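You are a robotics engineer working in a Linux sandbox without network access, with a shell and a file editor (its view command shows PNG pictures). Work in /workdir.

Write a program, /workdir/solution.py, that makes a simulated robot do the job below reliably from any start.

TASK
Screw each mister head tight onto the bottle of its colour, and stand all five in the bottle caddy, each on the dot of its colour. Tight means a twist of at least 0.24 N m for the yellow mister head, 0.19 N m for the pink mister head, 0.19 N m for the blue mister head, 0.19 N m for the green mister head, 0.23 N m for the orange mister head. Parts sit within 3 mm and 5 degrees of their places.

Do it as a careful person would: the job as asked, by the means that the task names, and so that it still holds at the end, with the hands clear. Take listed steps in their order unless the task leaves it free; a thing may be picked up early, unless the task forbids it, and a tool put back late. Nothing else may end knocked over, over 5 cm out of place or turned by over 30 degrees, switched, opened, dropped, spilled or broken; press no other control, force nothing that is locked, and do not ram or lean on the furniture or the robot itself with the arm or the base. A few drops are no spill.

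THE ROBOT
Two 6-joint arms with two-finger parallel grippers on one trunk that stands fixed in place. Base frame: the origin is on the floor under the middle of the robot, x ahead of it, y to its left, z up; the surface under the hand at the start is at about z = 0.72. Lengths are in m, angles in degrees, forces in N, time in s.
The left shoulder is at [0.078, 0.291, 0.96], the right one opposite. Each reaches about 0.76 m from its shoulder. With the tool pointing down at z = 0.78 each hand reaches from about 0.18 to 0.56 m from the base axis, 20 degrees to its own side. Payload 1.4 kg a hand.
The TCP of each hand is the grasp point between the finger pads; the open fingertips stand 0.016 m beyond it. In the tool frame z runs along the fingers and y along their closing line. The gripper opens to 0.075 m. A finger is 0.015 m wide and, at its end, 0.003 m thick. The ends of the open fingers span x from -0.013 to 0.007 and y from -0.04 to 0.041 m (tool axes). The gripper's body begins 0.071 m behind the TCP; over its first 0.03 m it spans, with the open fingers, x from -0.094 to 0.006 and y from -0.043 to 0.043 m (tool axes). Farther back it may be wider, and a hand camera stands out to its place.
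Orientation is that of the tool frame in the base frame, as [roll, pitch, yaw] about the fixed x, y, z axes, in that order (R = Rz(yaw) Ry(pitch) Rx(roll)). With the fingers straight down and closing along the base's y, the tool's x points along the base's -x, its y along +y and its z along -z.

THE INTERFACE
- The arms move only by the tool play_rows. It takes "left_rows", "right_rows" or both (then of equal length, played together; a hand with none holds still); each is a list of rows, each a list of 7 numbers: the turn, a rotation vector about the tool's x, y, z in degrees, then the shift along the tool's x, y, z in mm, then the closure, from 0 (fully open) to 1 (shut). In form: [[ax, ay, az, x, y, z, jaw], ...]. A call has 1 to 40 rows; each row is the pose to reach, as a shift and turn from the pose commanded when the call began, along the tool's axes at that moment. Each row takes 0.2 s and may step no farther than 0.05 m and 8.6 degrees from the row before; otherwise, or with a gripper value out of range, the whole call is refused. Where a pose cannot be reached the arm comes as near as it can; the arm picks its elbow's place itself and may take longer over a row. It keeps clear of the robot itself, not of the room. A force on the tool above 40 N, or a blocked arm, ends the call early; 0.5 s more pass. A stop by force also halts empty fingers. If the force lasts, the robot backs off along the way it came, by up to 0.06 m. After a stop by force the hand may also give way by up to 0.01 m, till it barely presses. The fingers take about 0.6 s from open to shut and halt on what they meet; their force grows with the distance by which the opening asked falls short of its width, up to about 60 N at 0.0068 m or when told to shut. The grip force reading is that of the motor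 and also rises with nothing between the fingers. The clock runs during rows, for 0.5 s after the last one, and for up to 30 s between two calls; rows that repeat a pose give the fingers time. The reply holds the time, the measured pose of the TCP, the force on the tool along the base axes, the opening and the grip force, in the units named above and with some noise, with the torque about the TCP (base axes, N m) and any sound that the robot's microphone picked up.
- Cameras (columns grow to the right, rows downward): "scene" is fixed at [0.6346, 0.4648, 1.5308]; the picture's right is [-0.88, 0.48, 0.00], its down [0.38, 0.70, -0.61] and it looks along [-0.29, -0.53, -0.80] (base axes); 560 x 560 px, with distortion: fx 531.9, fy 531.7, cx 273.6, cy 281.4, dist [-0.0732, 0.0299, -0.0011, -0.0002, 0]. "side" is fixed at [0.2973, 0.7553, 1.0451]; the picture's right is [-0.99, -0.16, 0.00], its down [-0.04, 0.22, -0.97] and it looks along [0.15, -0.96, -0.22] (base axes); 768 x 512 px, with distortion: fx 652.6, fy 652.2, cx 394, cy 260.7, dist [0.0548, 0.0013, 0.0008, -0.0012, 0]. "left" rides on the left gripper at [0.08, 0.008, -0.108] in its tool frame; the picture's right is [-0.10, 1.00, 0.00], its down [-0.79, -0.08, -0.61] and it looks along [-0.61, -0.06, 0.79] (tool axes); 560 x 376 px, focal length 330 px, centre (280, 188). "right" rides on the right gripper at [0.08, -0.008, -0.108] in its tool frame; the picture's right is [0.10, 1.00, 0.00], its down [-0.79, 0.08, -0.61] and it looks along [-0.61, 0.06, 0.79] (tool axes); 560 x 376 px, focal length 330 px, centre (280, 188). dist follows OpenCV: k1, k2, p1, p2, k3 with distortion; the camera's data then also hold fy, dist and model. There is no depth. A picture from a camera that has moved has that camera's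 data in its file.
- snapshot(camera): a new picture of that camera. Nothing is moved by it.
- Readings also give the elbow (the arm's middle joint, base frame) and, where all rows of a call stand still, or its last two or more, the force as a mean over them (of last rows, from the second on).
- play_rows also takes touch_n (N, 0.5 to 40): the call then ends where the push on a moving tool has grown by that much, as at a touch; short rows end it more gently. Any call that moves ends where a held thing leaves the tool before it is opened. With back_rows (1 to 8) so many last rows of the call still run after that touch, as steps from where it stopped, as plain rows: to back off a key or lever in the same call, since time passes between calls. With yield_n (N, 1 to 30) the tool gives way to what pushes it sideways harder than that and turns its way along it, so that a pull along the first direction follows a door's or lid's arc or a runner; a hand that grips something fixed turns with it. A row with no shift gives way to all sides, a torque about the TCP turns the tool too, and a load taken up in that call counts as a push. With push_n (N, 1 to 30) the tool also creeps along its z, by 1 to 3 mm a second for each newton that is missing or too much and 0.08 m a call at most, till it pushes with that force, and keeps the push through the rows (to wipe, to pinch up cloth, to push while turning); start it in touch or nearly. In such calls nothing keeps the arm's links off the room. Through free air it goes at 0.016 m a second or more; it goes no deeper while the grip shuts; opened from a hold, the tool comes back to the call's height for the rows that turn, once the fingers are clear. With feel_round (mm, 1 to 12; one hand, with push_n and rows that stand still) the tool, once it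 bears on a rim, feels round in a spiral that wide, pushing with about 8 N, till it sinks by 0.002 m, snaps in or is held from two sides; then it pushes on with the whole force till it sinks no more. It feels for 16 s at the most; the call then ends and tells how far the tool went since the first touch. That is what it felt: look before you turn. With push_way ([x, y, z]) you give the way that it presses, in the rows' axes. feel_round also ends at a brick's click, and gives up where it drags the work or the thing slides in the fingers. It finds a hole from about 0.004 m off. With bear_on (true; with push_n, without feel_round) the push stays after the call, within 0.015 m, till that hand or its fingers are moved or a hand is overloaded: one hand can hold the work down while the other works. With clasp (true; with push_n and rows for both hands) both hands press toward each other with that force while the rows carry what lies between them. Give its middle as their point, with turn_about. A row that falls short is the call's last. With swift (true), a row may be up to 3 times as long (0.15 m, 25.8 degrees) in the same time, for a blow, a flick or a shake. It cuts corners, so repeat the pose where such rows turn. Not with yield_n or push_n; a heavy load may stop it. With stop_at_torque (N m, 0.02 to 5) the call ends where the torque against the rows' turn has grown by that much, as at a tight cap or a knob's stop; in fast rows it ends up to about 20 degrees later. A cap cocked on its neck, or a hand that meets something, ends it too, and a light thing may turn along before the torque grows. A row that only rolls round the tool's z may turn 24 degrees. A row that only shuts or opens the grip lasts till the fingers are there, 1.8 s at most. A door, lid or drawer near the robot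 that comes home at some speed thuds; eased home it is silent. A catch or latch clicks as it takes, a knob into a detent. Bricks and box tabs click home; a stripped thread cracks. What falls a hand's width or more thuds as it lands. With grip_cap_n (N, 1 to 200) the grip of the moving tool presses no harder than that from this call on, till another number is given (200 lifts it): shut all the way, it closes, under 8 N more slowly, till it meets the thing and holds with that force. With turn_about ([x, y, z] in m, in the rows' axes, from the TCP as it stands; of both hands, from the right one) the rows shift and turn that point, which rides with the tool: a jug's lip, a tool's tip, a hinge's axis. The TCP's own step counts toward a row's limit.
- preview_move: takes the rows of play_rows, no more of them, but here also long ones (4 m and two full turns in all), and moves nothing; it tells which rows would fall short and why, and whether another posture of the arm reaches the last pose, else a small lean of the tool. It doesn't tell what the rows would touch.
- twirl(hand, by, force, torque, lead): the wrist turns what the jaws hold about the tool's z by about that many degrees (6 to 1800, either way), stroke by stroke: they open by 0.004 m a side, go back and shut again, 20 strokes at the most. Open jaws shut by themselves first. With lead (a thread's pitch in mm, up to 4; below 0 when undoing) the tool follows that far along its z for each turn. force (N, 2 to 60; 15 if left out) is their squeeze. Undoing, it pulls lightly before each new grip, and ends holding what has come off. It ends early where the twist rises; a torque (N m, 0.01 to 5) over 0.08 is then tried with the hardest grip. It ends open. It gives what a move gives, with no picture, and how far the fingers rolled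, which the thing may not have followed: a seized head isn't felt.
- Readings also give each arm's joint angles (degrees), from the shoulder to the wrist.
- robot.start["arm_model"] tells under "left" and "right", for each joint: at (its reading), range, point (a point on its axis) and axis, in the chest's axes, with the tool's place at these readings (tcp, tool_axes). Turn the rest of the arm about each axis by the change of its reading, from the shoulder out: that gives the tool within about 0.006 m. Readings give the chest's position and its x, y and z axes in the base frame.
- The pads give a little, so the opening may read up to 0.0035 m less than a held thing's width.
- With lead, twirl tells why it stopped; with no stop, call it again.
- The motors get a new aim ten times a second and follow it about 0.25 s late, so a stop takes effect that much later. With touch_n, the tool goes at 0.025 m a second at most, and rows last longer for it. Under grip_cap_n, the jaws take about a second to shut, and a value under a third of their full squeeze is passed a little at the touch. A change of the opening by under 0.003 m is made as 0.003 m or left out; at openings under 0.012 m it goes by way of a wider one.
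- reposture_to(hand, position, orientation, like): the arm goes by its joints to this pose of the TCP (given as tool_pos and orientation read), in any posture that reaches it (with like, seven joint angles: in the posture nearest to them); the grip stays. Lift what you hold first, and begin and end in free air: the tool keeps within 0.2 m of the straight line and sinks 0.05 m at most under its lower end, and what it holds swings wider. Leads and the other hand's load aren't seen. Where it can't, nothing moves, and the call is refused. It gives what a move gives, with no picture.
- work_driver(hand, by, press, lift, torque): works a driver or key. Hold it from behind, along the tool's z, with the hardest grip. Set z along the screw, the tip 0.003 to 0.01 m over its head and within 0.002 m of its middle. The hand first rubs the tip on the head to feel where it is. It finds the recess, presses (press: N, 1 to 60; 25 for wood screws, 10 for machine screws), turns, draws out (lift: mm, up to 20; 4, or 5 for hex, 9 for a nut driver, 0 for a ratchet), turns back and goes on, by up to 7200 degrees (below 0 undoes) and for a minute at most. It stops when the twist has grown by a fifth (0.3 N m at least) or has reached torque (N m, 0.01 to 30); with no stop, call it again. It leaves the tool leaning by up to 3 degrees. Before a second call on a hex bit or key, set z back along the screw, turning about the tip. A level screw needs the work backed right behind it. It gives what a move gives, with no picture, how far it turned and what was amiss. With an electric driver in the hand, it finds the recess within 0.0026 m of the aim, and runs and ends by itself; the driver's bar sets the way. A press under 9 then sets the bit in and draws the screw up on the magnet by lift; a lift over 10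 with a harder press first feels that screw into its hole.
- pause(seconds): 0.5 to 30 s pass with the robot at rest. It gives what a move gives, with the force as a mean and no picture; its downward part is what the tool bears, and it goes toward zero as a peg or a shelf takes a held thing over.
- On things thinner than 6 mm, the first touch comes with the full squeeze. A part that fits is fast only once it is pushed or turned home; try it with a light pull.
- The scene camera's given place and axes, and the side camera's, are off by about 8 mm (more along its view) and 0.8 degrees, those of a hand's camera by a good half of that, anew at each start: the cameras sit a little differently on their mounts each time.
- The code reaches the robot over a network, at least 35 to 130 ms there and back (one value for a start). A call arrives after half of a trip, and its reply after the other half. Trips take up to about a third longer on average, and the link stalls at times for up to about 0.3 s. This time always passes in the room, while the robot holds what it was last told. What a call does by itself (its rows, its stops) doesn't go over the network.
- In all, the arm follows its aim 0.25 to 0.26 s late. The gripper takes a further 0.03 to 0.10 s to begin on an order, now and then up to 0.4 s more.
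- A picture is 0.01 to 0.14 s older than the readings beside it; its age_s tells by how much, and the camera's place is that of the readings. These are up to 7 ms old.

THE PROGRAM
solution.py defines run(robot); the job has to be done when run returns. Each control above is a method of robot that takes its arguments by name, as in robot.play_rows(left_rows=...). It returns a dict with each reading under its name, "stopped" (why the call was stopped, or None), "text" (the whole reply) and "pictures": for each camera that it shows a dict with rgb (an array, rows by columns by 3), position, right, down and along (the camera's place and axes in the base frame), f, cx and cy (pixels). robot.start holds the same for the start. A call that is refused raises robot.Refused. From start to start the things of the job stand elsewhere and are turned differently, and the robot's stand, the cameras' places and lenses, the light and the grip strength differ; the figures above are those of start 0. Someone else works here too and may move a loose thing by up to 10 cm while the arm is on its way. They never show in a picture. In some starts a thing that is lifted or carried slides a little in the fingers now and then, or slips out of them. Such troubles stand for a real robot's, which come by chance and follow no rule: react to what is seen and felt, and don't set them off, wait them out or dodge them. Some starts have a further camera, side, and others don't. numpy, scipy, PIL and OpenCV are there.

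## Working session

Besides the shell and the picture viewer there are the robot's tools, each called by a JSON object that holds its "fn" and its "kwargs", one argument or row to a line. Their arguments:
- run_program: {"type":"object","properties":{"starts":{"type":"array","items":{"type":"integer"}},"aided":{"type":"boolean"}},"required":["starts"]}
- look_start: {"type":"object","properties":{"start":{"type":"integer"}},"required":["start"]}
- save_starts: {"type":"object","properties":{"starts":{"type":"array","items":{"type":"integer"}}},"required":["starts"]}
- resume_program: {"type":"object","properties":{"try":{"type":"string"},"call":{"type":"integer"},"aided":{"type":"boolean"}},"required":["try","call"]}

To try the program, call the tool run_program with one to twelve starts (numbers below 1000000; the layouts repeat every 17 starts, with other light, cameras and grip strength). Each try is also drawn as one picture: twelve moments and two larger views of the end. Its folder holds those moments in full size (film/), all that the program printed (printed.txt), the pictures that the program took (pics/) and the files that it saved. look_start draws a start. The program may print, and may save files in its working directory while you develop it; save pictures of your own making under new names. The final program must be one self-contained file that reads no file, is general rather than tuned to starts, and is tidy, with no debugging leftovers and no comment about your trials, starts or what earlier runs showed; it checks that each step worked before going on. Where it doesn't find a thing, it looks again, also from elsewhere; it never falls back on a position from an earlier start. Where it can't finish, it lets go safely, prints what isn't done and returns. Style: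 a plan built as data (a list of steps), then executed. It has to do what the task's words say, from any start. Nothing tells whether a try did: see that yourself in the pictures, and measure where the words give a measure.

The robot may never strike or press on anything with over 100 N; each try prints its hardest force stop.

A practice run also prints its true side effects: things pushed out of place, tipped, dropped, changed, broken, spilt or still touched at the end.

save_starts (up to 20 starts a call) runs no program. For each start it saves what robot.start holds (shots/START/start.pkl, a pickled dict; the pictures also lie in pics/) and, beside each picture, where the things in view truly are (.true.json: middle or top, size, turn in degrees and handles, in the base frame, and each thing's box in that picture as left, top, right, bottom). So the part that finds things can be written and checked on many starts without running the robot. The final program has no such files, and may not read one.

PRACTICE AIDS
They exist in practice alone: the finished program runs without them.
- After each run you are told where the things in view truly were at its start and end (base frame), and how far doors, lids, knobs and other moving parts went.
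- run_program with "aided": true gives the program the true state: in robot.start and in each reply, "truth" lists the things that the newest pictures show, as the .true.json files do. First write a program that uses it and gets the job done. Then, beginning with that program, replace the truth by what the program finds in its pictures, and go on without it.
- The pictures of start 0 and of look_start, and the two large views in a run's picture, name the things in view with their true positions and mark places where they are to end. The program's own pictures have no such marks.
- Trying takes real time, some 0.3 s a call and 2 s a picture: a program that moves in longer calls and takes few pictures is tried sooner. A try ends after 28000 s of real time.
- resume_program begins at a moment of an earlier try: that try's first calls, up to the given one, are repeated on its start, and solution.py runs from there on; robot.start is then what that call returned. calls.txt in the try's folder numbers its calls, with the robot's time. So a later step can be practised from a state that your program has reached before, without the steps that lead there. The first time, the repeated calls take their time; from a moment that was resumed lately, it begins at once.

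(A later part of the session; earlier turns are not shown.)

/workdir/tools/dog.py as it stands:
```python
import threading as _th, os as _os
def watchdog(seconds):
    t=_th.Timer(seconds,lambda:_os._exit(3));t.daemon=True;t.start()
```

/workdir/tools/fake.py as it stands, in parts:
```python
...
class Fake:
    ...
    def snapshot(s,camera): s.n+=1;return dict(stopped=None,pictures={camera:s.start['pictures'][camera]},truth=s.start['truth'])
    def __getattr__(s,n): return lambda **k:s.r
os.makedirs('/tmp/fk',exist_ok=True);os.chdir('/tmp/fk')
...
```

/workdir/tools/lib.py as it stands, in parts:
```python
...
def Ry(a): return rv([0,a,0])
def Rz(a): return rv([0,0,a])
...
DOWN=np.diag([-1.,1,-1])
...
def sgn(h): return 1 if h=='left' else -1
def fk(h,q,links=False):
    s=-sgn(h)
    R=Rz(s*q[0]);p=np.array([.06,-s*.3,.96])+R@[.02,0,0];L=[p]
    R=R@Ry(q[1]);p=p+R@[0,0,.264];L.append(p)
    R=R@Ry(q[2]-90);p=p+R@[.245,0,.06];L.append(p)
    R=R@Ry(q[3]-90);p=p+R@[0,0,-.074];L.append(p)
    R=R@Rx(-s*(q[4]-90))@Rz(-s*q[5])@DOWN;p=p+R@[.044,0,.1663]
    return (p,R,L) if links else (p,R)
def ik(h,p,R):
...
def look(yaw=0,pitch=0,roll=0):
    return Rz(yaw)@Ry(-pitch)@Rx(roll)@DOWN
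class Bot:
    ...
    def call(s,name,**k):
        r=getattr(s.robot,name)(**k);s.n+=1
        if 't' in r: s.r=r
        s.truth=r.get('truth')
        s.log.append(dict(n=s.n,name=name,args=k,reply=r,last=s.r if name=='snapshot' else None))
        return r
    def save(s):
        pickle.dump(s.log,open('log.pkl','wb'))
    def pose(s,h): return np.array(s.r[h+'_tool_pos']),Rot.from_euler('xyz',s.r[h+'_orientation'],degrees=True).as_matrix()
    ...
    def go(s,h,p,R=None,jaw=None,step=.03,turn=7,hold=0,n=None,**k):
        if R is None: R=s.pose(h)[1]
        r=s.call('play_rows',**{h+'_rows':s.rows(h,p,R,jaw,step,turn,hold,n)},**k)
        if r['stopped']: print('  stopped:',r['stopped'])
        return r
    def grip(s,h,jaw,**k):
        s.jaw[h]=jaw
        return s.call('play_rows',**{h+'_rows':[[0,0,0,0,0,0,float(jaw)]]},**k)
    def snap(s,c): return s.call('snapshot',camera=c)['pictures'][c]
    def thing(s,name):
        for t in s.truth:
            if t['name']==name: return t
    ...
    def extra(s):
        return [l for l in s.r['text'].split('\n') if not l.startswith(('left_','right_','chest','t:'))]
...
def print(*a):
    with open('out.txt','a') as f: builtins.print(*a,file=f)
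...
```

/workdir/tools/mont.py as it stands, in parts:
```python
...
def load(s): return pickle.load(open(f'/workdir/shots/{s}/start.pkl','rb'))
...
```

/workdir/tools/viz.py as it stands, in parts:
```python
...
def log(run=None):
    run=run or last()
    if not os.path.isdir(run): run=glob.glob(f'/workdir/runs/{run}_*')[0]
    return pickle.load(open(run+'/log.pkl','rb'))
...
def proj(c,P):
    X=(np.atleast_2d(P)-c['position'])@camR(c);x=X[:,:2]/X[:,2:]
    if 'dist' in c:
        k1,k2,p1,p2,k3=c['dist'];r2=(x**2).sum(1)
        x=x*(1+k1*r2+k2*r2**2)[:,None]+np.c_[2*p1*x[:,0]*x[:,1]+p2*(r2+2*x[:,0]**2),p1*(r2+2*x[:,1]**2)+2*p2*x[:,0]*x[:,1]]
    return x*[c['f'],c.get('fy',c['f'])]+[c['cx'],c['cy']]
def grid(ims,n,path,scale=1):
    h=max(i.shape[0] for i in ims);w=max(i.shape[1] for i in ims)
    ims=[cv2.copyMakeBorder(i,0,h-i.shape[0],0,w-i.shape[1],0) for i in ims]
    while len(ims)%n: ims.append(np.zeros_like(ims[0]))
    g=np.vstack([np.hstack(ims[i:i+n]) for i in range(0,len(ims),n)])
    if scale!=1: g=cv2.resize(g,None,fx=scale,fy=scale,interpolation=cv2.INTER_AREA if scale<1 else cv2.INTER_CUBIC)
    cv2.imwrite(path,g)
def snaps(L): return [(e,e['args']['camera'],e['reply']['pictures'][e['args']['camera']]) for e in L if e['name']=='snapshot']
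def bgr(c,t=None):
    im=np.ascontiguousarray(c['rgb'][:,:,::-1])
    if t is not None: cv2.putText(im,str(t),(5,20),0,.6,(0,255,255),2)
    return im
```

```bash
cd /workdir; cat > tools/exp.py <<'E'
OFF={'left':np.array([.51,1.19,-1.83,1.96,1.89,-3.04]),'right':np.array([.31,-1.28,2.69,-2.94,-.15,.43])}
class X(Bot):
    def true(s,h): return fk(h,ik(h,*s.pose(h))+OFF[h])
    def read(s,h,p,R): return fk(h,ik(h,np.array(p),R)-OFF[h])
    def to(s,h,p,R=None,fix=0,**k):
        if R is None: R=s.true(h)[1]
        r=s.go(h,*s.read(h,p,R),**k)
        for i in range(fix):
            e=s.true(h)[0]-p
            if np.linalg.norm(e)<.0007: break
            r=s.go(h,*s.read(h,p,R))
        return r
    def rel(s,h,d=(0,0,0),w=(0,0,0),n=1,hold=0,**k):
        R=s.true(h)[1];d=R.T@np.array(d)*1000;w=R.T@np.array(w)
        rows=[[*map(float,w*i/n),*map(float,d*i/n),float(s.jaw[h])] for i in range(1,n+1)]
        r=s.call('play_rows',**{h+'_rows':rows+[rows[-1]]*hold},**k)
        if r['stopped']: print('  stopped:',r['stopped'])
        return r
    def tt(s,h,tag='',names=()):
        p,R=s.true(h);r=s.r
        print(s.n,tag,h[0],r['t'],(p*1000).round(1),Rot.from_matrix(R@DOWN).as_euler('ZYX',degrees=True).round(1),'F',r.get(h+'_mean force',r[h+'_contact_force']),'M',r[h+'_moment'],'w',r[h+'_gripper_width'],r[h+'_grip_force'],*[e for e in s.extra() if 'joints allow' not in e])
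        for n in names:
            t=s.thing(n)
            if t: print('      ',n,t['centre'],t['yaw'],t['tilt'],t['foot_top_z'],{k:v for k,v in t.items() if k not in('name','centre','yaw','tilt','foot_top_z','size')} or '')
YB,YH='yellow mister bottle','yellow mister head'
def axis_of(t):
    return np.array(t['centre'])+Rz(t['yaw'])[:,0]*.0125
E
cat > e3.py <<'E'
def run(robot):
    watchdog(400);b=X(robot)
    bt=np.array(b.thing(YB)['centre']);ht=axis_of(b.thing(YH))
    R=look(-15)
    b.to('left',[*bt[:2],.88],R,jaw=.3);b.tt('left','above')
    b.to('left',[*bt[:2],.80],R,fix=3);b.tt('left','at',[YB])
    b.grip('left',1,grip_cap_n=20);b.tt('left','grip',[YB])
    b.to('left',[*bt[:2],.90],R);b.tt('left','lift',[YB])
    R=look(-45)
    b.to('left',[.255,0,.90],R);b.to('left',[.255,0,.81],R,fix=2);b.tt('left','low',[YB])
    b.rel('left',[0,0,-.02],n=4,touch_n=3);b.tt('left','touch',[YB])
    b.grip('left',.3);b.tt('left','open',[YB])
    b.to('left',[.255,0,.90],R);b.to('left',[.30,.12,.95],look(-40,10));b.snap('scene');b.tt('left','away',[YB])
    R=look(-90)
    b.to('right',[*ht[:2],.90],R,jaw=.45);b.tt('right','above')
    b.to('right',[*ht[:2],.842],R,fix=3);b.tt('right','at',[YH]);b.snap('right')
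    b.grip('right',1,grip_cap_n=200);b.tt('right','grip',[YH]);b.snap('right')
    b.to('right',[*ht[:2],.94],R,step=.01);b.tt('right','lift',[YH])
    b.to('right',[.255,0,.96],look(0),hold=2);b.snap('right');b.snap('side');b.tt('right','over',[YH,YB])
    b.save()
E
mk(){ cat tools/dog.py tools/lib.py tools/exp.py $1 > solution.py; timeout 60 python3 tools/fake.py; }; declare -f mk > tools/mk.sh; mk e3.py
```

```text
calls 20
```

{"fn": "run_program", "kwargs": {
  "starts": [0],
  "aided": true
}}

```text
start 0: the program ran to its end; ended at 34 s after 28 calls; force stops 0; side effects: mi yellow head is still touched; picture: runs/006_start0/film.png
truly, at the start (base frame, m): bottle caddy middle [0.396, 0.046, 0.74], turned -99.0 degrees; yellow mister bottle middle [0.342, 0.258, 0.766], turned -99.0 degrees; pink mister bottle middle [0.544, 0.097, 0.766], turned -114.0 degrees; blue mister bottle middle [0.257, 0.256, 0.766], turned -94.0 degrees; green mister bottle middle [0.544, 0.228, 0.766], turned -100.0 degrees; orange mister bottle middle [0.428, 0.247, 0.766], turned -102.0 degrees; yellow mister head middle [0.435, -0.18, 0.794], turned -90.0 degrees; pink mister head middle [0.31, -0.132, 0.794], turned 90.0 degrees; blue mister head middle [0.478, -0.133, 0.794], turned 90.0 degrees; green mister head middle [0.351, -0.179, 0.794], turned -90.0 degrees; orange mister head middle [0.394, -0.133, 0.794], turned 90.0 degrees; screen cloth middle [0.501, -0.467, 0.741], its own corners [[0.494, -0.351, 0.721], [0.483, -0.453, 0.721], [0.431, -0.604, 0.721], [0.548, -0.413, 0.747]], 26% lying open; battery pack middle [0.418, 0.407, 0.736], turned -90.0 degrees; white arcade button middle [0.513, 0.385, 0.734], turned -90.0 degrees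; drip stand middle [0.394, -0.156, 0.768], turned -90.0 degrees; blue arcade button middle [0.483, 0.445, 0.734], turned -90.0 degrees
truly, at the end (base frame, m): bottle caddy middle [0.396, 0.046, 0.74], turned -99.0 degrees; yellow mister bottle middle [0.254, 0.003, 0.766], turned -129.0 degrees; pink mister bottle middle [0.544, 0.097, 0.766], turned -114.0 degrees; blue mister bottle middle [0.257, 0.256, 0.766], turned -94.0 degrees; green mister bottle middle [0.544, 0.228, 0.766], turned -100.0 degrees; orange mister bottle middle [0.428, 0.247, 0.766], turned -102.0 degrees; yellow mister head middle [0.269, -0.029, 0.907], turned -16.0 degrees; pink mister head middle [0.31, -0.132, 0.794], turned 89.0 degrees; blue mister head middle [0.478, -0.134, 0.794], turned 89.0 degrees; green mister head middle [0.351, -0.178, 0.794], turned -90.0 degrees; orange mister head middle [0.382, -0.115, 0.794], turned -24.0 degrees; drip stand middle [0.394, -0.156, 0.768], turned -91.0 degrees; battery pack middle [0.418, 0.407, 0.736], turned -90.0 degrees; white arcade button middle [0.513, 0.385, 0.734], turned -90.0 degrees; blue arcade button middle [0.483, 0.445, 0.734], turned -90.0 degrees; white arcade button middle [0.578, 0.385, 0.734], turned -90.0 degrees
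```

```bash
cd /workdir; cat > tools/sv.py <<'E'
from viz import *
import builtins
S=snaps(log(sys.argv[3] if len(sys.argv)>3 else None))
if len(sys.argv)>1 and sys.argv[1]!='all': S=[s for s in S if s[0]['n'] in eval(sys.argv[1])]
ims=[np.clip(bgr(c,e['n'])*1.2,0,255).astype(np.uint8) for e,h,c in S]
ims=[i if i.shape[0]==376 else i[100:476,i.shape[1]//2-280:i.shape[1]//2+280] for i in ims]
grid(ims,min(3,len(ims)),'/workdir/out/a.png',float(sys.argv[2]) if len(sys.argv)>2 else 1)
E
cat $(ls -d runs/* | tail -1)/out.txt; python3 tools/sv.py
```

```text
1 above l 1.7 [339.2 259.  879.9] [-14.7   0.    0.1] F [0.3, -0.2, -0.1] M [0.0, 0.02, 0.0] w 0.0531 0.1
5 at l 5.3 [344.3 257.2 799.3] [-14.9  -0.1  -0.1] F [-1.5, -1.0, 1.2] M [0.03, 0.03, -0.06] w 0.0531 0.0
       yellow mister bottle [0.342, 0.258, 0.766] -99.0 0 [0.72, 0.812] 
6 grip l 7.5 [343.5 257.6 799.2] [-15.    0.2   0.2] F [-0.12, 0.22, 1.58] M [-0.02, 0.03, -0.01] w 0.0314 17.0
       yellow mister bottle [0.341, 0.255, 0.766] -99.0 0 [0.72, 0.812] 
7 lift l 8.9 [341.7 258.6 896.9] [-14.9   0.    0.2] F [-0.2, -0.5, -0.3] M [0.0, -0.03, 0.02] w 0.0314 17.2
       yellow mister bottle [0.34, 0.255, 0.861] -99.0 0 [0.815, 0.907] 
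11 low l 14.4 [254.9   1.6 808.3] [-44.7   0.    0.4] F [0.6, 0.1, -0.8] M [0.0, -0.01, 0.01] w 0.0314 17.2
       yellow mister bottle [0.257, 0.006, 0.773] -129.0 1 [0.726, 0.819] 
  stopped: stopped in row 4 (left hand): the force on the tool changed by as much as was asked; the commanded pose now lies on the row's line, as far along as the tool got
12 touch l 15.8 [254.7   1.5 801.5] [-44.7  -0.1   0.3] F [0.2, -0.9, 0.4] M [0.04, -0.01, 0.05] w 0.0314 16.1 stopped in row 4 (left hand): the force on the tool changed by as much as was asked; the commanded pose now lies on the row's line, as far along as the tool got
       yellow mister bottle [0.257, 0.006, 0.766] -129.0 1 [0.72, 0.813] 
13 open l 16.8 [254.3   2.6 800.8] [-44.6   0.1   0.2] F [0.24, -0.6, 0.75] M [0.01, -0.03, -0.03] w 0.0521 0.1
       yellow mister bottle [0.254, 0.003, 0.766] -129.0 0 [0.72, 0.812] 
16 away l 19.8 [300.3 120.7 951.2] [-39.8 -10.2   0.3] F [0.9, -1.0, 1.2] M [0.03, 0.07, 0.03] w 0.0521 0.0
       yellow mister bottle [0.254, 0.003, 0.766] -129.0 0 [0.72, 0.812] 
17 above r 23.1 [ 434.5 -194.3  902. ] [-89.7  -0.   -0.1] F [-2.0, 0.6, -0.2] M [-0.06, -0.02, 0.01] w 0.0409 0.1
21 at r 26.9 [ 434.6 -192.1  843.4] [-90.1  -0.    0.3] F [-1.1, -0.1, -0.8] M [0.02, -0.02, 0.03] w 0.0409 0.0
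       yellow mister head [0.435, -0.18, 0.794] -90.0 0 [0.736, 0.853] 
23 grip r 28.0 [ 435.1 -192.3  844.1] [-90.1   0.1   0.4] F [-0.72, -0.2, -0.28] M [-0.03, -0.02, 0.07] w 0.0182 59.2
       yellow mister head [0.437, -0.179, 0.794] -90.0 1 [0.736, 0.853] 
25 lift r 30.7 [ 435.6 -192.9  938.6] [-90.2  -0.    0.2] F [-0.9, -0.5, -1.0] M [0.0, -0.03, -0.01] w 0.0182 59.8
       yellow mister head [0.436, -0.18, 0.89] -90.0 0 [0.831, 0.948] 
  stopped: stopped in row 13 (right hand): the arm was blocked (forearm on the other arm); the commanded pose is now the measured one
28 over r 33.8 [285.2 -34.6 958.3] [-15.6  -0.1   0.2] F [0.9, 0.2, 0.4] M [0.0, 0.04, 0.02] w 0.0182 60.0 right hand out of reach, approached as far as the arm can: row 12 (row 12: the arm would meet the other arm; short by 0.022 m and 7.0 degrees) the right forearm leant on something, up to 11 N stops so far: 1 stopped in row 13 (right hand): the arm was blocked (forearm on the other arm); the commanded pose is now the measured one
       yellow mister head [0.269, -0.029, 0.907] -16.0 0 [0.848, 0.965] 
       yellow mister bottle [0.254, 0.003, 0.766] -129.0 0 [0.72, 0.812] 
```

View /workdir/out/a.png

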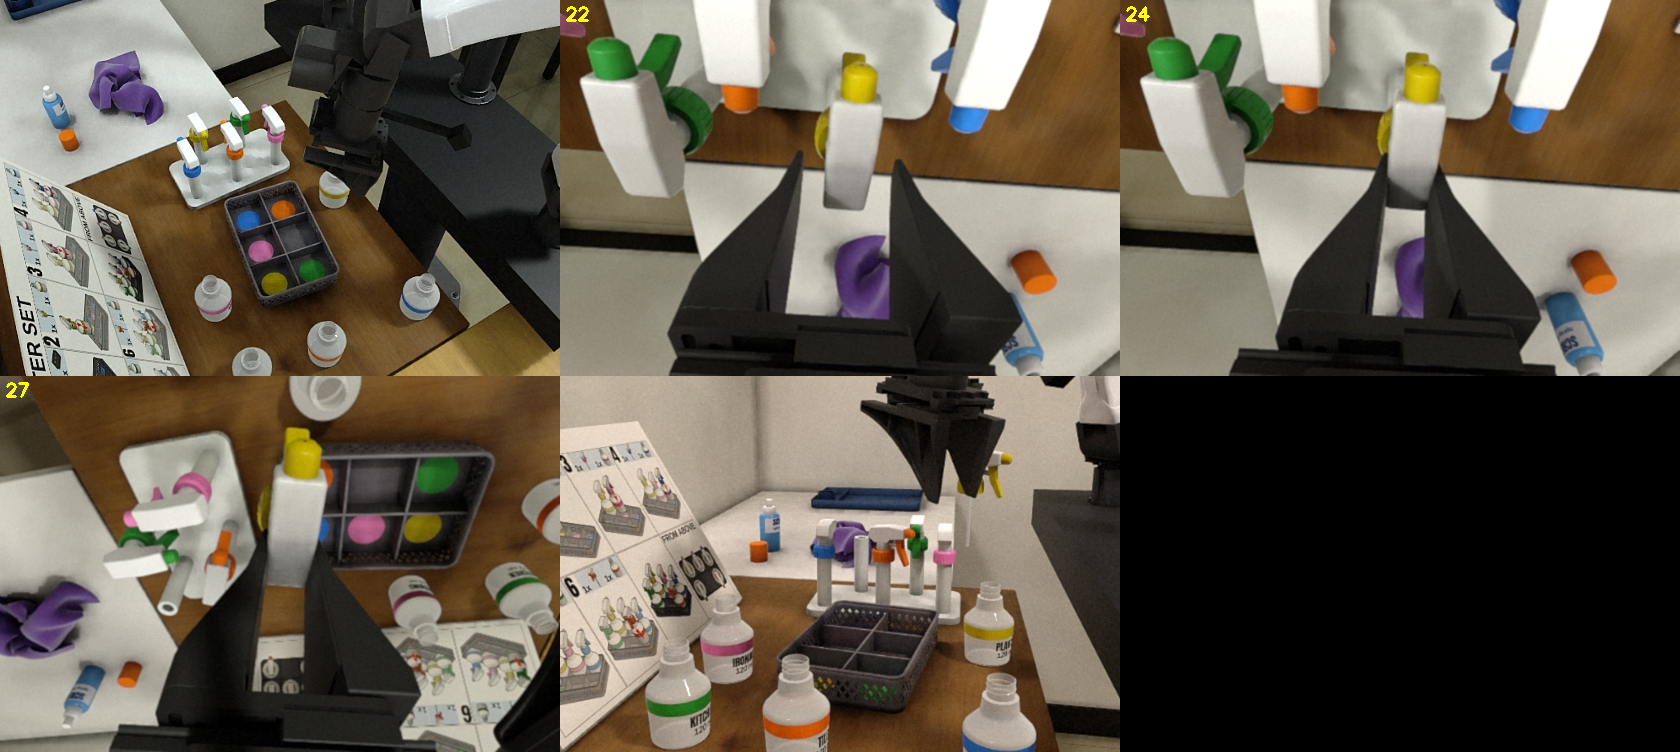

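```bash
cd /workdir; cat > e4.py <<'E'
def run(robot):
    watchdog(400);b=X(robot);b.jaw['right']=1
    b.to('left',[.33,.3,.98],look(-20,0));b.snap('scene')
    bt=np.array([.254,.003])
    p=b.true('right')[0]
    b.to('right',[*p[:2],.975]);b.to('right',[.3,-.1,.975],look(20))
    R=look(140)
    b.to('right',[*bt,.94],R,fix=2,hold=2);b.snap('side');b.tt('right','over',[YH,YB])
    b.to('right',[*bt,.865],R,fix=2,step=.01);b.snap('side');b.tt('right','in',[YH,YB])
    b.rel('right',[0,0,-.025],n=8,touch_n=3);b.snap('side');b.tt('right','touch',[YH,YB])
    b.rel('right',hold=4,push_n=8);b.snap('side');b.tt('right','push',[YH,YB])
    for i in range(4):
        b.rel('right',w=[0,0,-45],n=6,push_n=8);b.tt('right','turn',[YH,YB])
    b.snap('side')
    b.save()
E
. tools/mk.sh; sed -i 's/    def __getattr__/    def __getattr__/' tools/fake.py; mk e4.py
```

```text
calls 17
```

{"fn": "resume_program", "kwargs": {
  "try": "006_start0",
  "call": 25,
  "aided": true
}}

```text
start 0: the program ran to its end; ended at 59 s after 21 calls; force stops 0; side effects: mi yellow head is still touched; picture: runs/007_start0/film.png
truly, at the start (base frame, m): bottle caddy middle [0.396, 0.046, 0.74], turned -99.0 degrees; yellow mister bottle middle [0.342, 0.258, 0.766], turned -99.0 degrees; pink mister bottle middle [0.544, 0.097, 0.766], turned -114.0 degrees; blue mister bottle middle [0.257, 0.256, 0.766], turned -94.0 degrees; green mister bottle middle [0.544, 0.228, 0.766], turned -100.0 degrees; orange mister bottle middle [0.428, 0.247, 0.766], turned -102.0 degrees; yellow mister head middle [0.435, -0.18, 0.794], turned -90.0 degrees; pink mister head middle [0.31, -0.132, 0.794], turned 90.0 degrees; blue mister head middle [0.478, -0.133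, 0.794], turned 90.0 degrees; green mister head middle [0.351, -0.179, 0.794], turned -90.0 degrees; orange mister head middle [0.394, -0.133, 0.794], turned 90.0 degrees; screen cloth middle [0.501, -0.467, 0.741], its own corners [[0.494, -0.351, 0.721], [0.483, -0.453, 0.721], [0.431, -0.604, 0.721], [0.548, -0.413, 0.747]], 26% lying open; battery pack middle [0.418, 0.407, 0.736], turned -90.0 degrees; white arcade button middle [0.513, 0.385, 0.734], turned -90.0 degrees; drip stand middle [0.394, -0.156, 0.768], turned -90.0 degrees; blue arcade button middle [0.483, 0.445, 0.734], turned -90.0 degrees
truly, at the end (base frame, m): bottle caddy middle [0.396, 0.046, 0.74], turned -99.0 degrees; yellow mister bottle middle [0.249, 0.008, 0.766], turned -174.0 degrees; pink mister bottle middle [0.544, 0.097, 0.766], turned -114.0 degrees; blue mister bottle middle [0.257, 0.256, 0.766], turned -94.0 degrees; green mister bottle middle [0.544, 0.228, 0.766], turned -100.0 degrees; orange mister bottle middle [0.428, 0.247, 0.766], turned -102.0 degrees; yellow mister head middle [0.239, 0.016, 0.794], turned -39.0 degrees; pink mister head middle [0.31, -0.132, 0.794], turned 90.0 degrees; blue mister head middle [0.478, -0.133, 0.794], turned 90.0 degrees; green mister head middle [0.351, -0.179, 0.794], turned -90.0 degrees; orange mister head middle [0.394, -0.133, 0.794], turned 90.0 degrees; drip stand middle [0.394, -0.156, 0.768], turned -90.0 degrees; battery pack middle [0.418, 0.407, 0.736], turned -90.0 degrees; white arcade button middle [0.513, 0.385, 0.734], turned -90.0 degrees; blue arcade button middle [0.483, 0.445, 0.734], turned -90.0 degrees; white arcade button middle [0.578, 0.385, 0.734], turned -90.0 degrees
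```

```bash
cd /workdir; cat $(ls -d runs/* | tail -1)/out.txt | cut -c1-260; cat > tools/zs.py <<'E'
from viz import *
S=[s for s in snaps(log()) if s[1]==sys.argv[1]];x,y,w,h,k=map(int,sys.argv[2:7])
ims=[]
for e,_,c in S:
    im=cv2.resize(np.clip(bgr(c)[y:y+h,x:x+w]*1.2,0,255).astype(np.uint8),None,fx=k,fy=k,interpolation=cv2.INTER_CUBIC);cv2.putText(im,str(e['n']),(5,20),0,.6,(0,255,255),2);ims.append(im)
grid(ims,min(len(ims),1700//(w*k)),'/workdir/out/a.png')
E
python3 tools/zs.py side 470 130 130 220 2
```

```text
8 over r 44.3 [254.1   3.4 941.5] [140.1   0.1  -0.3] F [0.2, -0.3, -0.6] M [0.0, -0.03, 0.01] w 0.0182 59.8
       yellow mister head [0.263, -0.005, 0.888] 140.0 1 [0.829, 0.947] 
       yellow mister bottle [0.254, 0.003, 0.766] -129.0 0 [0.72, 0.812] 
12 in r 48.2 [255.2   2.5 863.7] [139.8  -0.1   0.2] F [0.1, 1.5, -1.4] M [-0.02, -0.01, -0.02] w 0.0182 59.9
       yellow mister head [0.264, -0.006, 0.809] 140.0 1 [0.751, 0.868] 
       yellow mister bottle [0.254, 0.003, 0.766] -129.0 0 [0.72, 0.812] 
  stopped: stopped in row 4 (right hand): the force on the tool changed by as much as was asked; the commanded pose now lies on the row's line, as far along as the tool got
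14 touch r 49.8 [255.3   2.7 856. ] [139.7  -0.1   0.1] F [-0.4, -0.6, 0.4] M [0.01, 0.0, -0.01] w 0.0182 60.0 stopped in row 4 (right hand): the force on the tool changed by as much as was asked; the commanded pose now lies on the row's line, as far along as 
       yellow mister head [0.265, -0.006, 0.802] 140.0 1 [0.743, 0.86] 
       yellow mister bottle [0.254, 0.003, 0.766] -129.0 0 [0.72, 0.812] 
16 push r 51.5 [255.1   2.2 847.8] [140.1  -0.    0. ] F [-0.4, 0.39, 5.74] M [0.11, 0.19, 0.0] w 0.0182 59.9
       yellow mister head [0.265, -0.006, 0.795] 140.0 0 [0.736, 0.854] 
       yellow mister bottle [0.256, 0.002, 0.766] -129.0 0 [0.719, 0.812] 
17 turn r 53.4 [256.2   2.8 847.9] [96.  -0.1 -0.3] F [-1.3, -1.3, 7.4] M [0.07, 0.13, 0.05] w 0.0182 60.1
       yellow mister head [0.257, -0.011, 0.794] 96.0 0 [0.736, 0.853] 
       yellow mister bottle [0.256, 0.002, 0.766] -130.0 0 [0.72, 0.812] 
18 turn r 55.2 [256.2   2.4 847.5] [51.   0.2 -0.1] F [0.8, 0.5, 8.2] M [0.11, 0.01, 0.05] w 0.0182 59.8
       yellow mister head [0.246, -0.009, 0.794] 51.0 1 [0.735, 0.853] 
       yellow mister bottle [0.254, 0.001, 0.766] -135.0 1 [0.72, 0.812] 
19 turn r 57.0 [253.9   1.3 847. ] [ 5.9  0.8 -0.6] F [1.0, -0.5, 3.1] M [-0.04, -0.03, 0.05] w 0.0182 59.9
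       yellow mister head [0.238, -0.001, 0.794] 6.0 1 [0.735, 0.853] 
       yellow mister bottle [0.25, 0.0, 0.766] -147.0 1 [0.719, 0.813] 
20 turn r 58.8 [252.8   3.7 845.8] [-39.    1.4  -0.1] F [0.4, 0.5, 7.4] M [-0.1, -0.09, 0.01] w 0.0182 59.7
       yellow mister head [0.239, 0.016, 0.794] -39.0 1 [0.735, 0.853] 
       yellow mister bottle [0.249, 0.008, 0.766] -174.0 1 [0.719, 0.813] 
```

View /workdir/out/a.png

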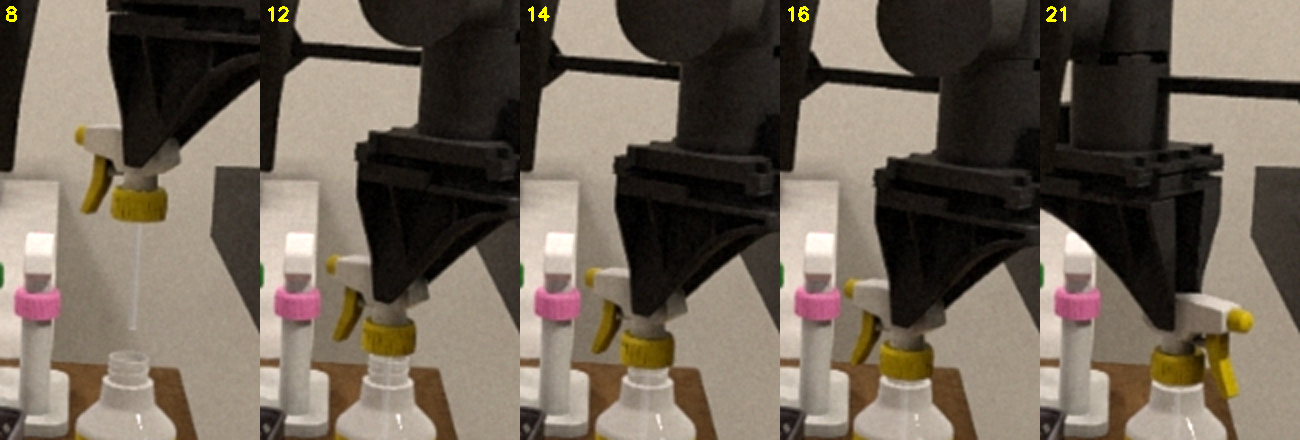

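```bash
cd /workdir; cat >> tools/exp.py <<'E'
def hb(b,tag,h='right'):
    H,B=b.thing(YH),b.thing(YB);p,R=b.true(h);r=b.r
    print(b.n,tag,(p*1000).round(1),Rot.from_matrix(R@DOWN).as_euler('ZYX',degrees=True).round(1),'F',r[h+'_contact_force'],'Mz',r[h+'_moment'][2],'| H',(axis_of(H)[:2]*1000).round(),H['foot_top_z'][1],H['tilt'],'B',B['centre'],B['tilt'],'yaw',H['yaw'],B['yaw'],'rel',(B['yaw']-H['yaw'])%360,r['stopped'] or '')
E
cat > e5.py <<'E'
def run(robot):
    watchdog(400);b=X(robot);b.jaw['right']=1
    b.snap('side')
    for k in range(4):
        b.grip('right',.45);hb(b,'open')
        b.rel('right',[0,0,.035],n=2)
        H=b.thing(YH);a=axis_of(H);y=(H['yaw']-50)%180+50
        if y>150: y-=180
        b.to('right',[*a[:2],.88],look(50));b.to('right',[*a[:2],.88],look(y));b.to('right',[*a[:2],H['foot_top_z'][1]-.01],fix=1)
        b.grip('right',1);hb(b,'grip')
        b.rel('right',hold=3,push_n=12);hb(b,'push')
        for i in range(4):
            b.rel('right',w=[0,0,-(y+40)/4],n=6,push_n=12);hb(b,'turn')
        b.snap('side')
    b.save()
E
. tools/mk.sh; mk e5.py
```

```text
calls 49
```

{"fn": "resume_program", "kwargs": {
  "try": "007_start0",
  "call": 46,
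  "aided": true
}}

```text
start 0: the program ran to its end; ended at 143 s after 53 calls; force stops 0; side effects: mi yellow head is still touched; picture: runs/008_start0/film.png
truly, at the start (base frame, m): bottle caddy middle [0.396, 0.046, 0.74], turned -99.0 degrees; yellow mister bottle middle [0.342, 0.258, 0.766], turned -99.0 degrees; pink mister bottle middle [0.544, 0.097, 0.766], turned -114.0 degrees; blue mister bottle middle [0.257, 0.256, 0.766], turned -94.0 degrees; green mister bottle middle [0.544, 0.228, 0.766], turned -100.0 degrees; orange mister bottle middle [0.428, 0.247, 0.766], turned -102.0 degrees; yellow mister head middle [0.435, -0.18, 0.794], turned -90.0 degrees; pink mister head middle [0.31, -0.132, 0.794], turned 90.0 degrees; blue mister head middle [0.478, -0.133, 0.794], turned 90.0 degrees; green mister head middle [0.351, -0.179, 0.794], turned -90.0 degrees; orange mister head middle [0.394, -0.133, 0.794], turned 90.0 degrees; screen cloth middle [0.501, -0.467, 0.741], its own corners [[0.494, -0.351, 0.721], [0.483, -0.453, 0.721], [0.431, -0.604, 0.721], [0.548, -0.413, 0.747]], 26% lying open; battery pack middle [0.418, 0.407, 0.736], turned -90.0 degrees; white arcade button middle [0.513, 0.385, 0.734], turned -90.0 degrees; drip stand middle [0.394, -0.156, 0.768], turned -90.0 degrees; blue arcade button middle [0.483, 0.445, 0.734], turned -90.0 degrees
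truly, at the end (base frame, m): bottle caddy middle [0.396, 0.046, 0.74], turned -99.0 degrees; yellow mister bottle middle [0.229, 0.023, 0.766], turned 30.0 degrees; pink mister bottle middle [0.544, 0.097, 0.766], turned -114.0 degrees; blue mister bottle middle [0.257, 0.256, 0.766], turned -94.0 degrees; green mister bottle middle [0.544, 0.228, 0.766], turned -100.0 degrees; orange mister bottle middle [0.428, 0.247, 0.766], turned -102.0 degrees; yellow mister head middle [0.219, 0.031, 0.791], turned -39.0 degrees; pink mister head middle [0.31, -0.132, 0.794], turned 90.0 degrees; blue mister head middle [0.478, -0.133, 0.794], turned 90.0 degrees; green mister head middle [0.351, -0.179, 0.794], turned -90.0 degrees; orange mister head middle [0.394, -0.133, 0.794], turned 90.0 degrees; drip stand middle [0.394, -0.156, 0.768], turned -90.0 degrees; battery pack middle [0.418, 0.407, 0.736], turned -90.0 degrees; white arcade button middle [0.513, 0.385, 0.734], turned -90.0 degrees
```

```bash
cd /workdir; cat $(ls -d runs/* | tail -1)/out.txt | cut -c1-220; tail -n 3 runs/007_start0/calls.txt
```

```text
2 open [251.8   4.5 846.7] [-38.9   1.7  -0.1] F [-0.1, -0.6, 0.6] Mz -0.02 | H [248.   8.] 0.852 0 B [0.248, 0.008, 0.766] 0 yaw -39.0 -174.0 rel 225.0 
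8 grip [247.9   7.  842. ] [141.    0.2   0.4] F [-0.1, 1.1, 1.2] Mz -0.02 | H [248.   8.] 0.852 0 B [0.248, 0.008, 0.766] 0 yaw -39.0 -174.0 rel 225.0 
9 push [247.9   6.8 840.8] [141.1   0.3   0.4] F [-1.2, 0.8, 11.6] Mz 0.01 | H [248.   8.] 0.852 0 B [0.248, 0.008, 0.766] 0 yaw -39.0 -174.0 rel 225.0 
10 turn [247.7   8.5 840.5] [96.8  0.7  0.4] F [-0.7, -1.1, 12.5] Mz 0.05 | H [248.   9.] 0.852 1 B [0.248, 0.008, 0.766] 1 yaw -83.0 -176.0 rel 267.0 
11 turn [248.    7.5 840.3] [51.6  0.8  0.6] F [0.3, 0.5, 10.6] Mz 0.01 | H [247.   6.] 0.851 1 B [0.247, 0.006, 0.766] 1 yaw -128.0 179.0 rel 307.0 
12 turn [246.1   6.3 839.1] [6.2 0.8 0.6] F [2.3, 0.4, 12.7] Mz 0.02 | H [246.   6.] 0.851 1 B [0.246, 0.006, 0.766] 1 yaw -174.0 175.0 rel 349.0 
13 turn [243.1   8.1 838.2] [-38.9   1.7   0.3] F [-0.4, 0.3, 9.8] Mz 0.05 | H [241.  11.] 0.851 1 B [0.241, 0.011, 0.766] 1 yaw 141.0 157.0 rel 16.0 
15 open [242.3   8.2 838.9] [-38.9   1.8   0.4] F [0.5, 0.5, 0.6] Mz 0.02 | H [239.  11.] 0.85 0 B [0.24, 0.011, 0.766] 0 yaw 141.0 157.0 rel 16.0 
21 grip [239.9  11.  839.7] [141.    0.2   0.3] F [-1.5, -1.4, 1.2] Mz 0.0 | H [240.  11.] 0.85 1 B [0.24, 0.011, 0.766] 1 yaw 141.0 157.0 rel 16.0 
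22 push [240.1  10.4 838.2] [141.    0.4   0.3] F [-1.2, 0.6, 12.5] Mz 0.01 | H [240.  11.] 0.85 1 B [0.24, 0.011, 0.766] 0 yaw 141.0 157.0 rel 16.0 
23 turn [240.9  11.1 837.8] [96.5  0.3 -0. ] F [-0.8, 0.2, 11.2] Mz 0.03 | H [239.  10.] 0.85 0 B [0.24, 0.01, 0.766] 0 yaw 97.0 156.0 rel 59.0 
24 turn [236.4   8.7 837.6] [51.5  1.5  0.7] F [0.7, 1.8, 13.3] Mz 0.05 | H [233.   8.] 0.85 1 B [0.232, 0.008, 0.766] 1 yaw 52.0 118.0 rel 66.0 
25 turn [236.9  12.5 837.2] [5.9 1.  1.3] F [1.5, 1.0, 11.8] Mz 0.07 | H [233.  15.] 0.85 1 B [0.233, 0.015, 0.766] 1 yaw 6.0 73.0 rel 67.0 
26 turn [236.6  10.7 836.6] [-38.8   1.1   1.1] F [0.7, -1.8, 10.0] Mz 0.04 | H [236.  14.] 0.85 1 B [0.236, 0.014, 0.766] 1 yaw -39.0 29.0 rel 68.0 
28 open [236.7  10.9 837.9] [-38.9   1.4   1.2] F [-0.3, 0.1, 0.7] Mz -0.03 | H [237.  15.] 0.849 0 B [0.237, 0.015, 0.766] 0 yaw -39.0 28.0 rel 67.0 
34 grip [237.3  15.3 838.9] [141.5  -0.    0.3] F [-0.5, -1.6, 0.3] Mz 0.0 | H [237.  16.] 0.85 1 B [0.237, 0.016, 0.766] 1 yaw -39.0 28.0 rel 67.0 
35 push [238.   14.5 837.4] [141.6   0.4   0.3] F [-2.3, -0.5, 11.3] Mz 0.0 | H [237.  16.] 0.85 1 B [0.237, 0.016, 0.766] 1 yaw -39.0 29.0 rel 68.0 
36 turn [235.8  14.9 837.6] [97.   0.3  0.4] F [-1.9, 0.4, 11.3] Mz 0.04 | H [235.  16.] 0.849 0 B [0.234, 0.016, 0.766] 0 yaw -83.0 -16.0 rel 67.0 
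37 turn [234.4  15.3 837.2] [51.8  0.8  0.8] F [-0.2, 1.8, 13.4] Mz 0.09 | H [232.  16.] 0.85 1 B [0.232, 0.016, 0.766] 1 yaw -128.0 -61.0 rel 67.0 
38 turn [234.9  16.4 836.7] [6.9 0.6 0.9] F [1.0, -1.6, 10.6] Mz 0.06 | H [235.  18.] 0.85 1 B [0.234, 0.018, 0.766] 0 yaw -173.0 -106.0 rel 67.0 
39 turn [233.5  15.7 836. ] [-38.6   1.1   0.9] F [0.0, -2.4, 10.6] Mz 0.02 | H [233.  19.] 0.85 1 B [0.233, 0.019, 0.766] 1 yaw 141.0 -151.0 rel 68.0 
41 open [232.6  16.6 837.7] [-38.5   1.4   1. ] F [0.0, 0.1, -0.5] Mz 0.01 | H [233.  20.] 0.849 0 B [0.234, 0.02, 0.766] 0 yaw 141.0 -151.0 rel 68.0 
47 grip [233.7  19.6 837.9] [141.3   0.1   0.4] F [-0.5, -0.9, 1.0] Mz 0.02 | H [234.  20.] 0.85 0 B [0.234, 0.02, 0.766] 0 yaw 141.0 -151.0 rel 68.0 
48 push [233.9  18.6 836.4] [141.3   0.2   0.3] F [-1.4, -0.4, 11.9] Mz 0.0 | H [234.  20.] 0.849 0 B [0.234, 0.02, 0.766] 0 yaw 141.0 -151.0 rel 68.0 
49 turn [230.8  16.7 836.7] [97.1  0.9  0.7] F [-1.4, 0.3, 10.8] Mz 0.02 | H [228.  15.] 0.85 1 B [0.229, 0.016, 0.766] 1 yaw 97.0 165.0 rel 68.0 
50 turn [230.3  20.1 836.7] [51.4  1.   1.7] F [-0.3, 1.9, 12.7] Mz 0.04 | H [226.  20.] 0.85 1 B [0.226, 0.02, 0.766] 1 yaw 51.0 120.0 rel 69.0 
51 turn [231.4  17.9 835.8] [6.6 0.8 1.2] F [0.9, -0.9, 11.0] Mz 0.04 | H [228.  19.] 0.849 0 B [0.229, 0.02, 0.766] 0 yaw 6.0 75.0 rel 69.0 
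52 turn [229.7  18.6 835.1] [-38.5   1.1   1.5] F [0.9, -1.5, 12.2] Mz 0.09 | H [229.  23.] 0.85 1 B [0.229, 0.023, 0.766] 1 yaw -39.0 31.0 rel 70.0 
44 57.0 s play_rows
45 58.8 s play_rows
46 58.9 s snapshot
```

```bash
cd /workdir; cat > tools/body.py <<'E'
def chain(a,b,r,n): return [[*(np.array(a)+(np.array(b)-a)*t),r] for t in np.linspace(0,1,n)]
def hand_balls(w):
    B=chain([-44,0,-166],[-44,0,-110],33,3)+chain([-10,0,-128],[95,0,-128],9,6)[:-1]+[[95,0,-128,21]]
    for x in(-78,-44,-10): B+=chain([x,-32,-82],[x,32,-82],21,3)
    for s in(-1,1):
        y=s*w/2
        B+=[[-3,y+s*2,7,10],[-6,y+s*3,-8,12]]+chain([-4,y+s*6,-25],[-24,y+s*6,-27],13,2)+chain([-4,y+s*10,-44],[-44,y+s*10,-47],14,3)+chain([-4,y+s*11,-61],[-84,y+s*11,-62],14,5)
    return np.array(B)/1000
def balls(h,q,w):
    p,R,L=fk(h,q,True);H=hand_balls(w*1000);s=-sgn(h)
    R2=Rz(s*q[0])@Ry(q[1]);R3=R2@Ry(q[2]-90);R4=R3@Ry(q[3]-90)
    B=chain(L[0],L[1],.04,5)+chain(L[1]+R3@[0,0,.05],L[2],.042,6)+[[*(L[2]+R4@[.045,0,-.025]),.04],[*(L[3]+R4@[.06,0,0]),.042]]
    return np.vstack([B,np.c_[H[:,:3]@R.T+p,H[:,3]]])
E
timeout 100 python3 - <<'E'
import sys; sys.path.insert(0,'/workdir/tools')
from viz import *
from builtins import print
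exec(open('tools/body.py').read())
ims=[]
for s,cn in((9,'side'),(7,'side'),(13,'scene'),(4,'scene')):
    d=pickle.load(open(f'shots/{s}/start.pkl','rb'));c=d['pictures'][cn];im=np.clip(bgr(c)*1.5,0,255).astype(np.uint8)
    for h in('left','right'):
        q=np.array(d['arm_model'][h]['at'])[[0,1,3,4,5,6]]
        for b in balls(h,q,.075):
            z=(b[:3]-c['position'])@c['along'];u=proj(c,b[:3])[0]
            if z>.1 and abs(u).max()<2000: cv2.circle(im,tuple(u.astype(int)),int(b[3]/z*c['f']),(0,255,0) if h=='left' else (0,255,255),1)
    for z in(.84,.895):
        P=np.array([[.15,-.42,z],[.15,.42,z],[-.12,.42,z],[-.12,-.42,z],[.15,-.42,z]])
        for a,b in zip(P,P[1:]):
            for t in np.linspace(0,1,60):
                x=a+(b-a)*t
                if (x-c['position'])@c['along']>.1: cv2.circle(im,tuple(np.clip(proj(c,x)[0],-5000,5000).astype(int)),1,(0,0,255),-1)
    ims.append(im)
grid(ims,2,'out/a.png')
E
```

```text
(no output)
```

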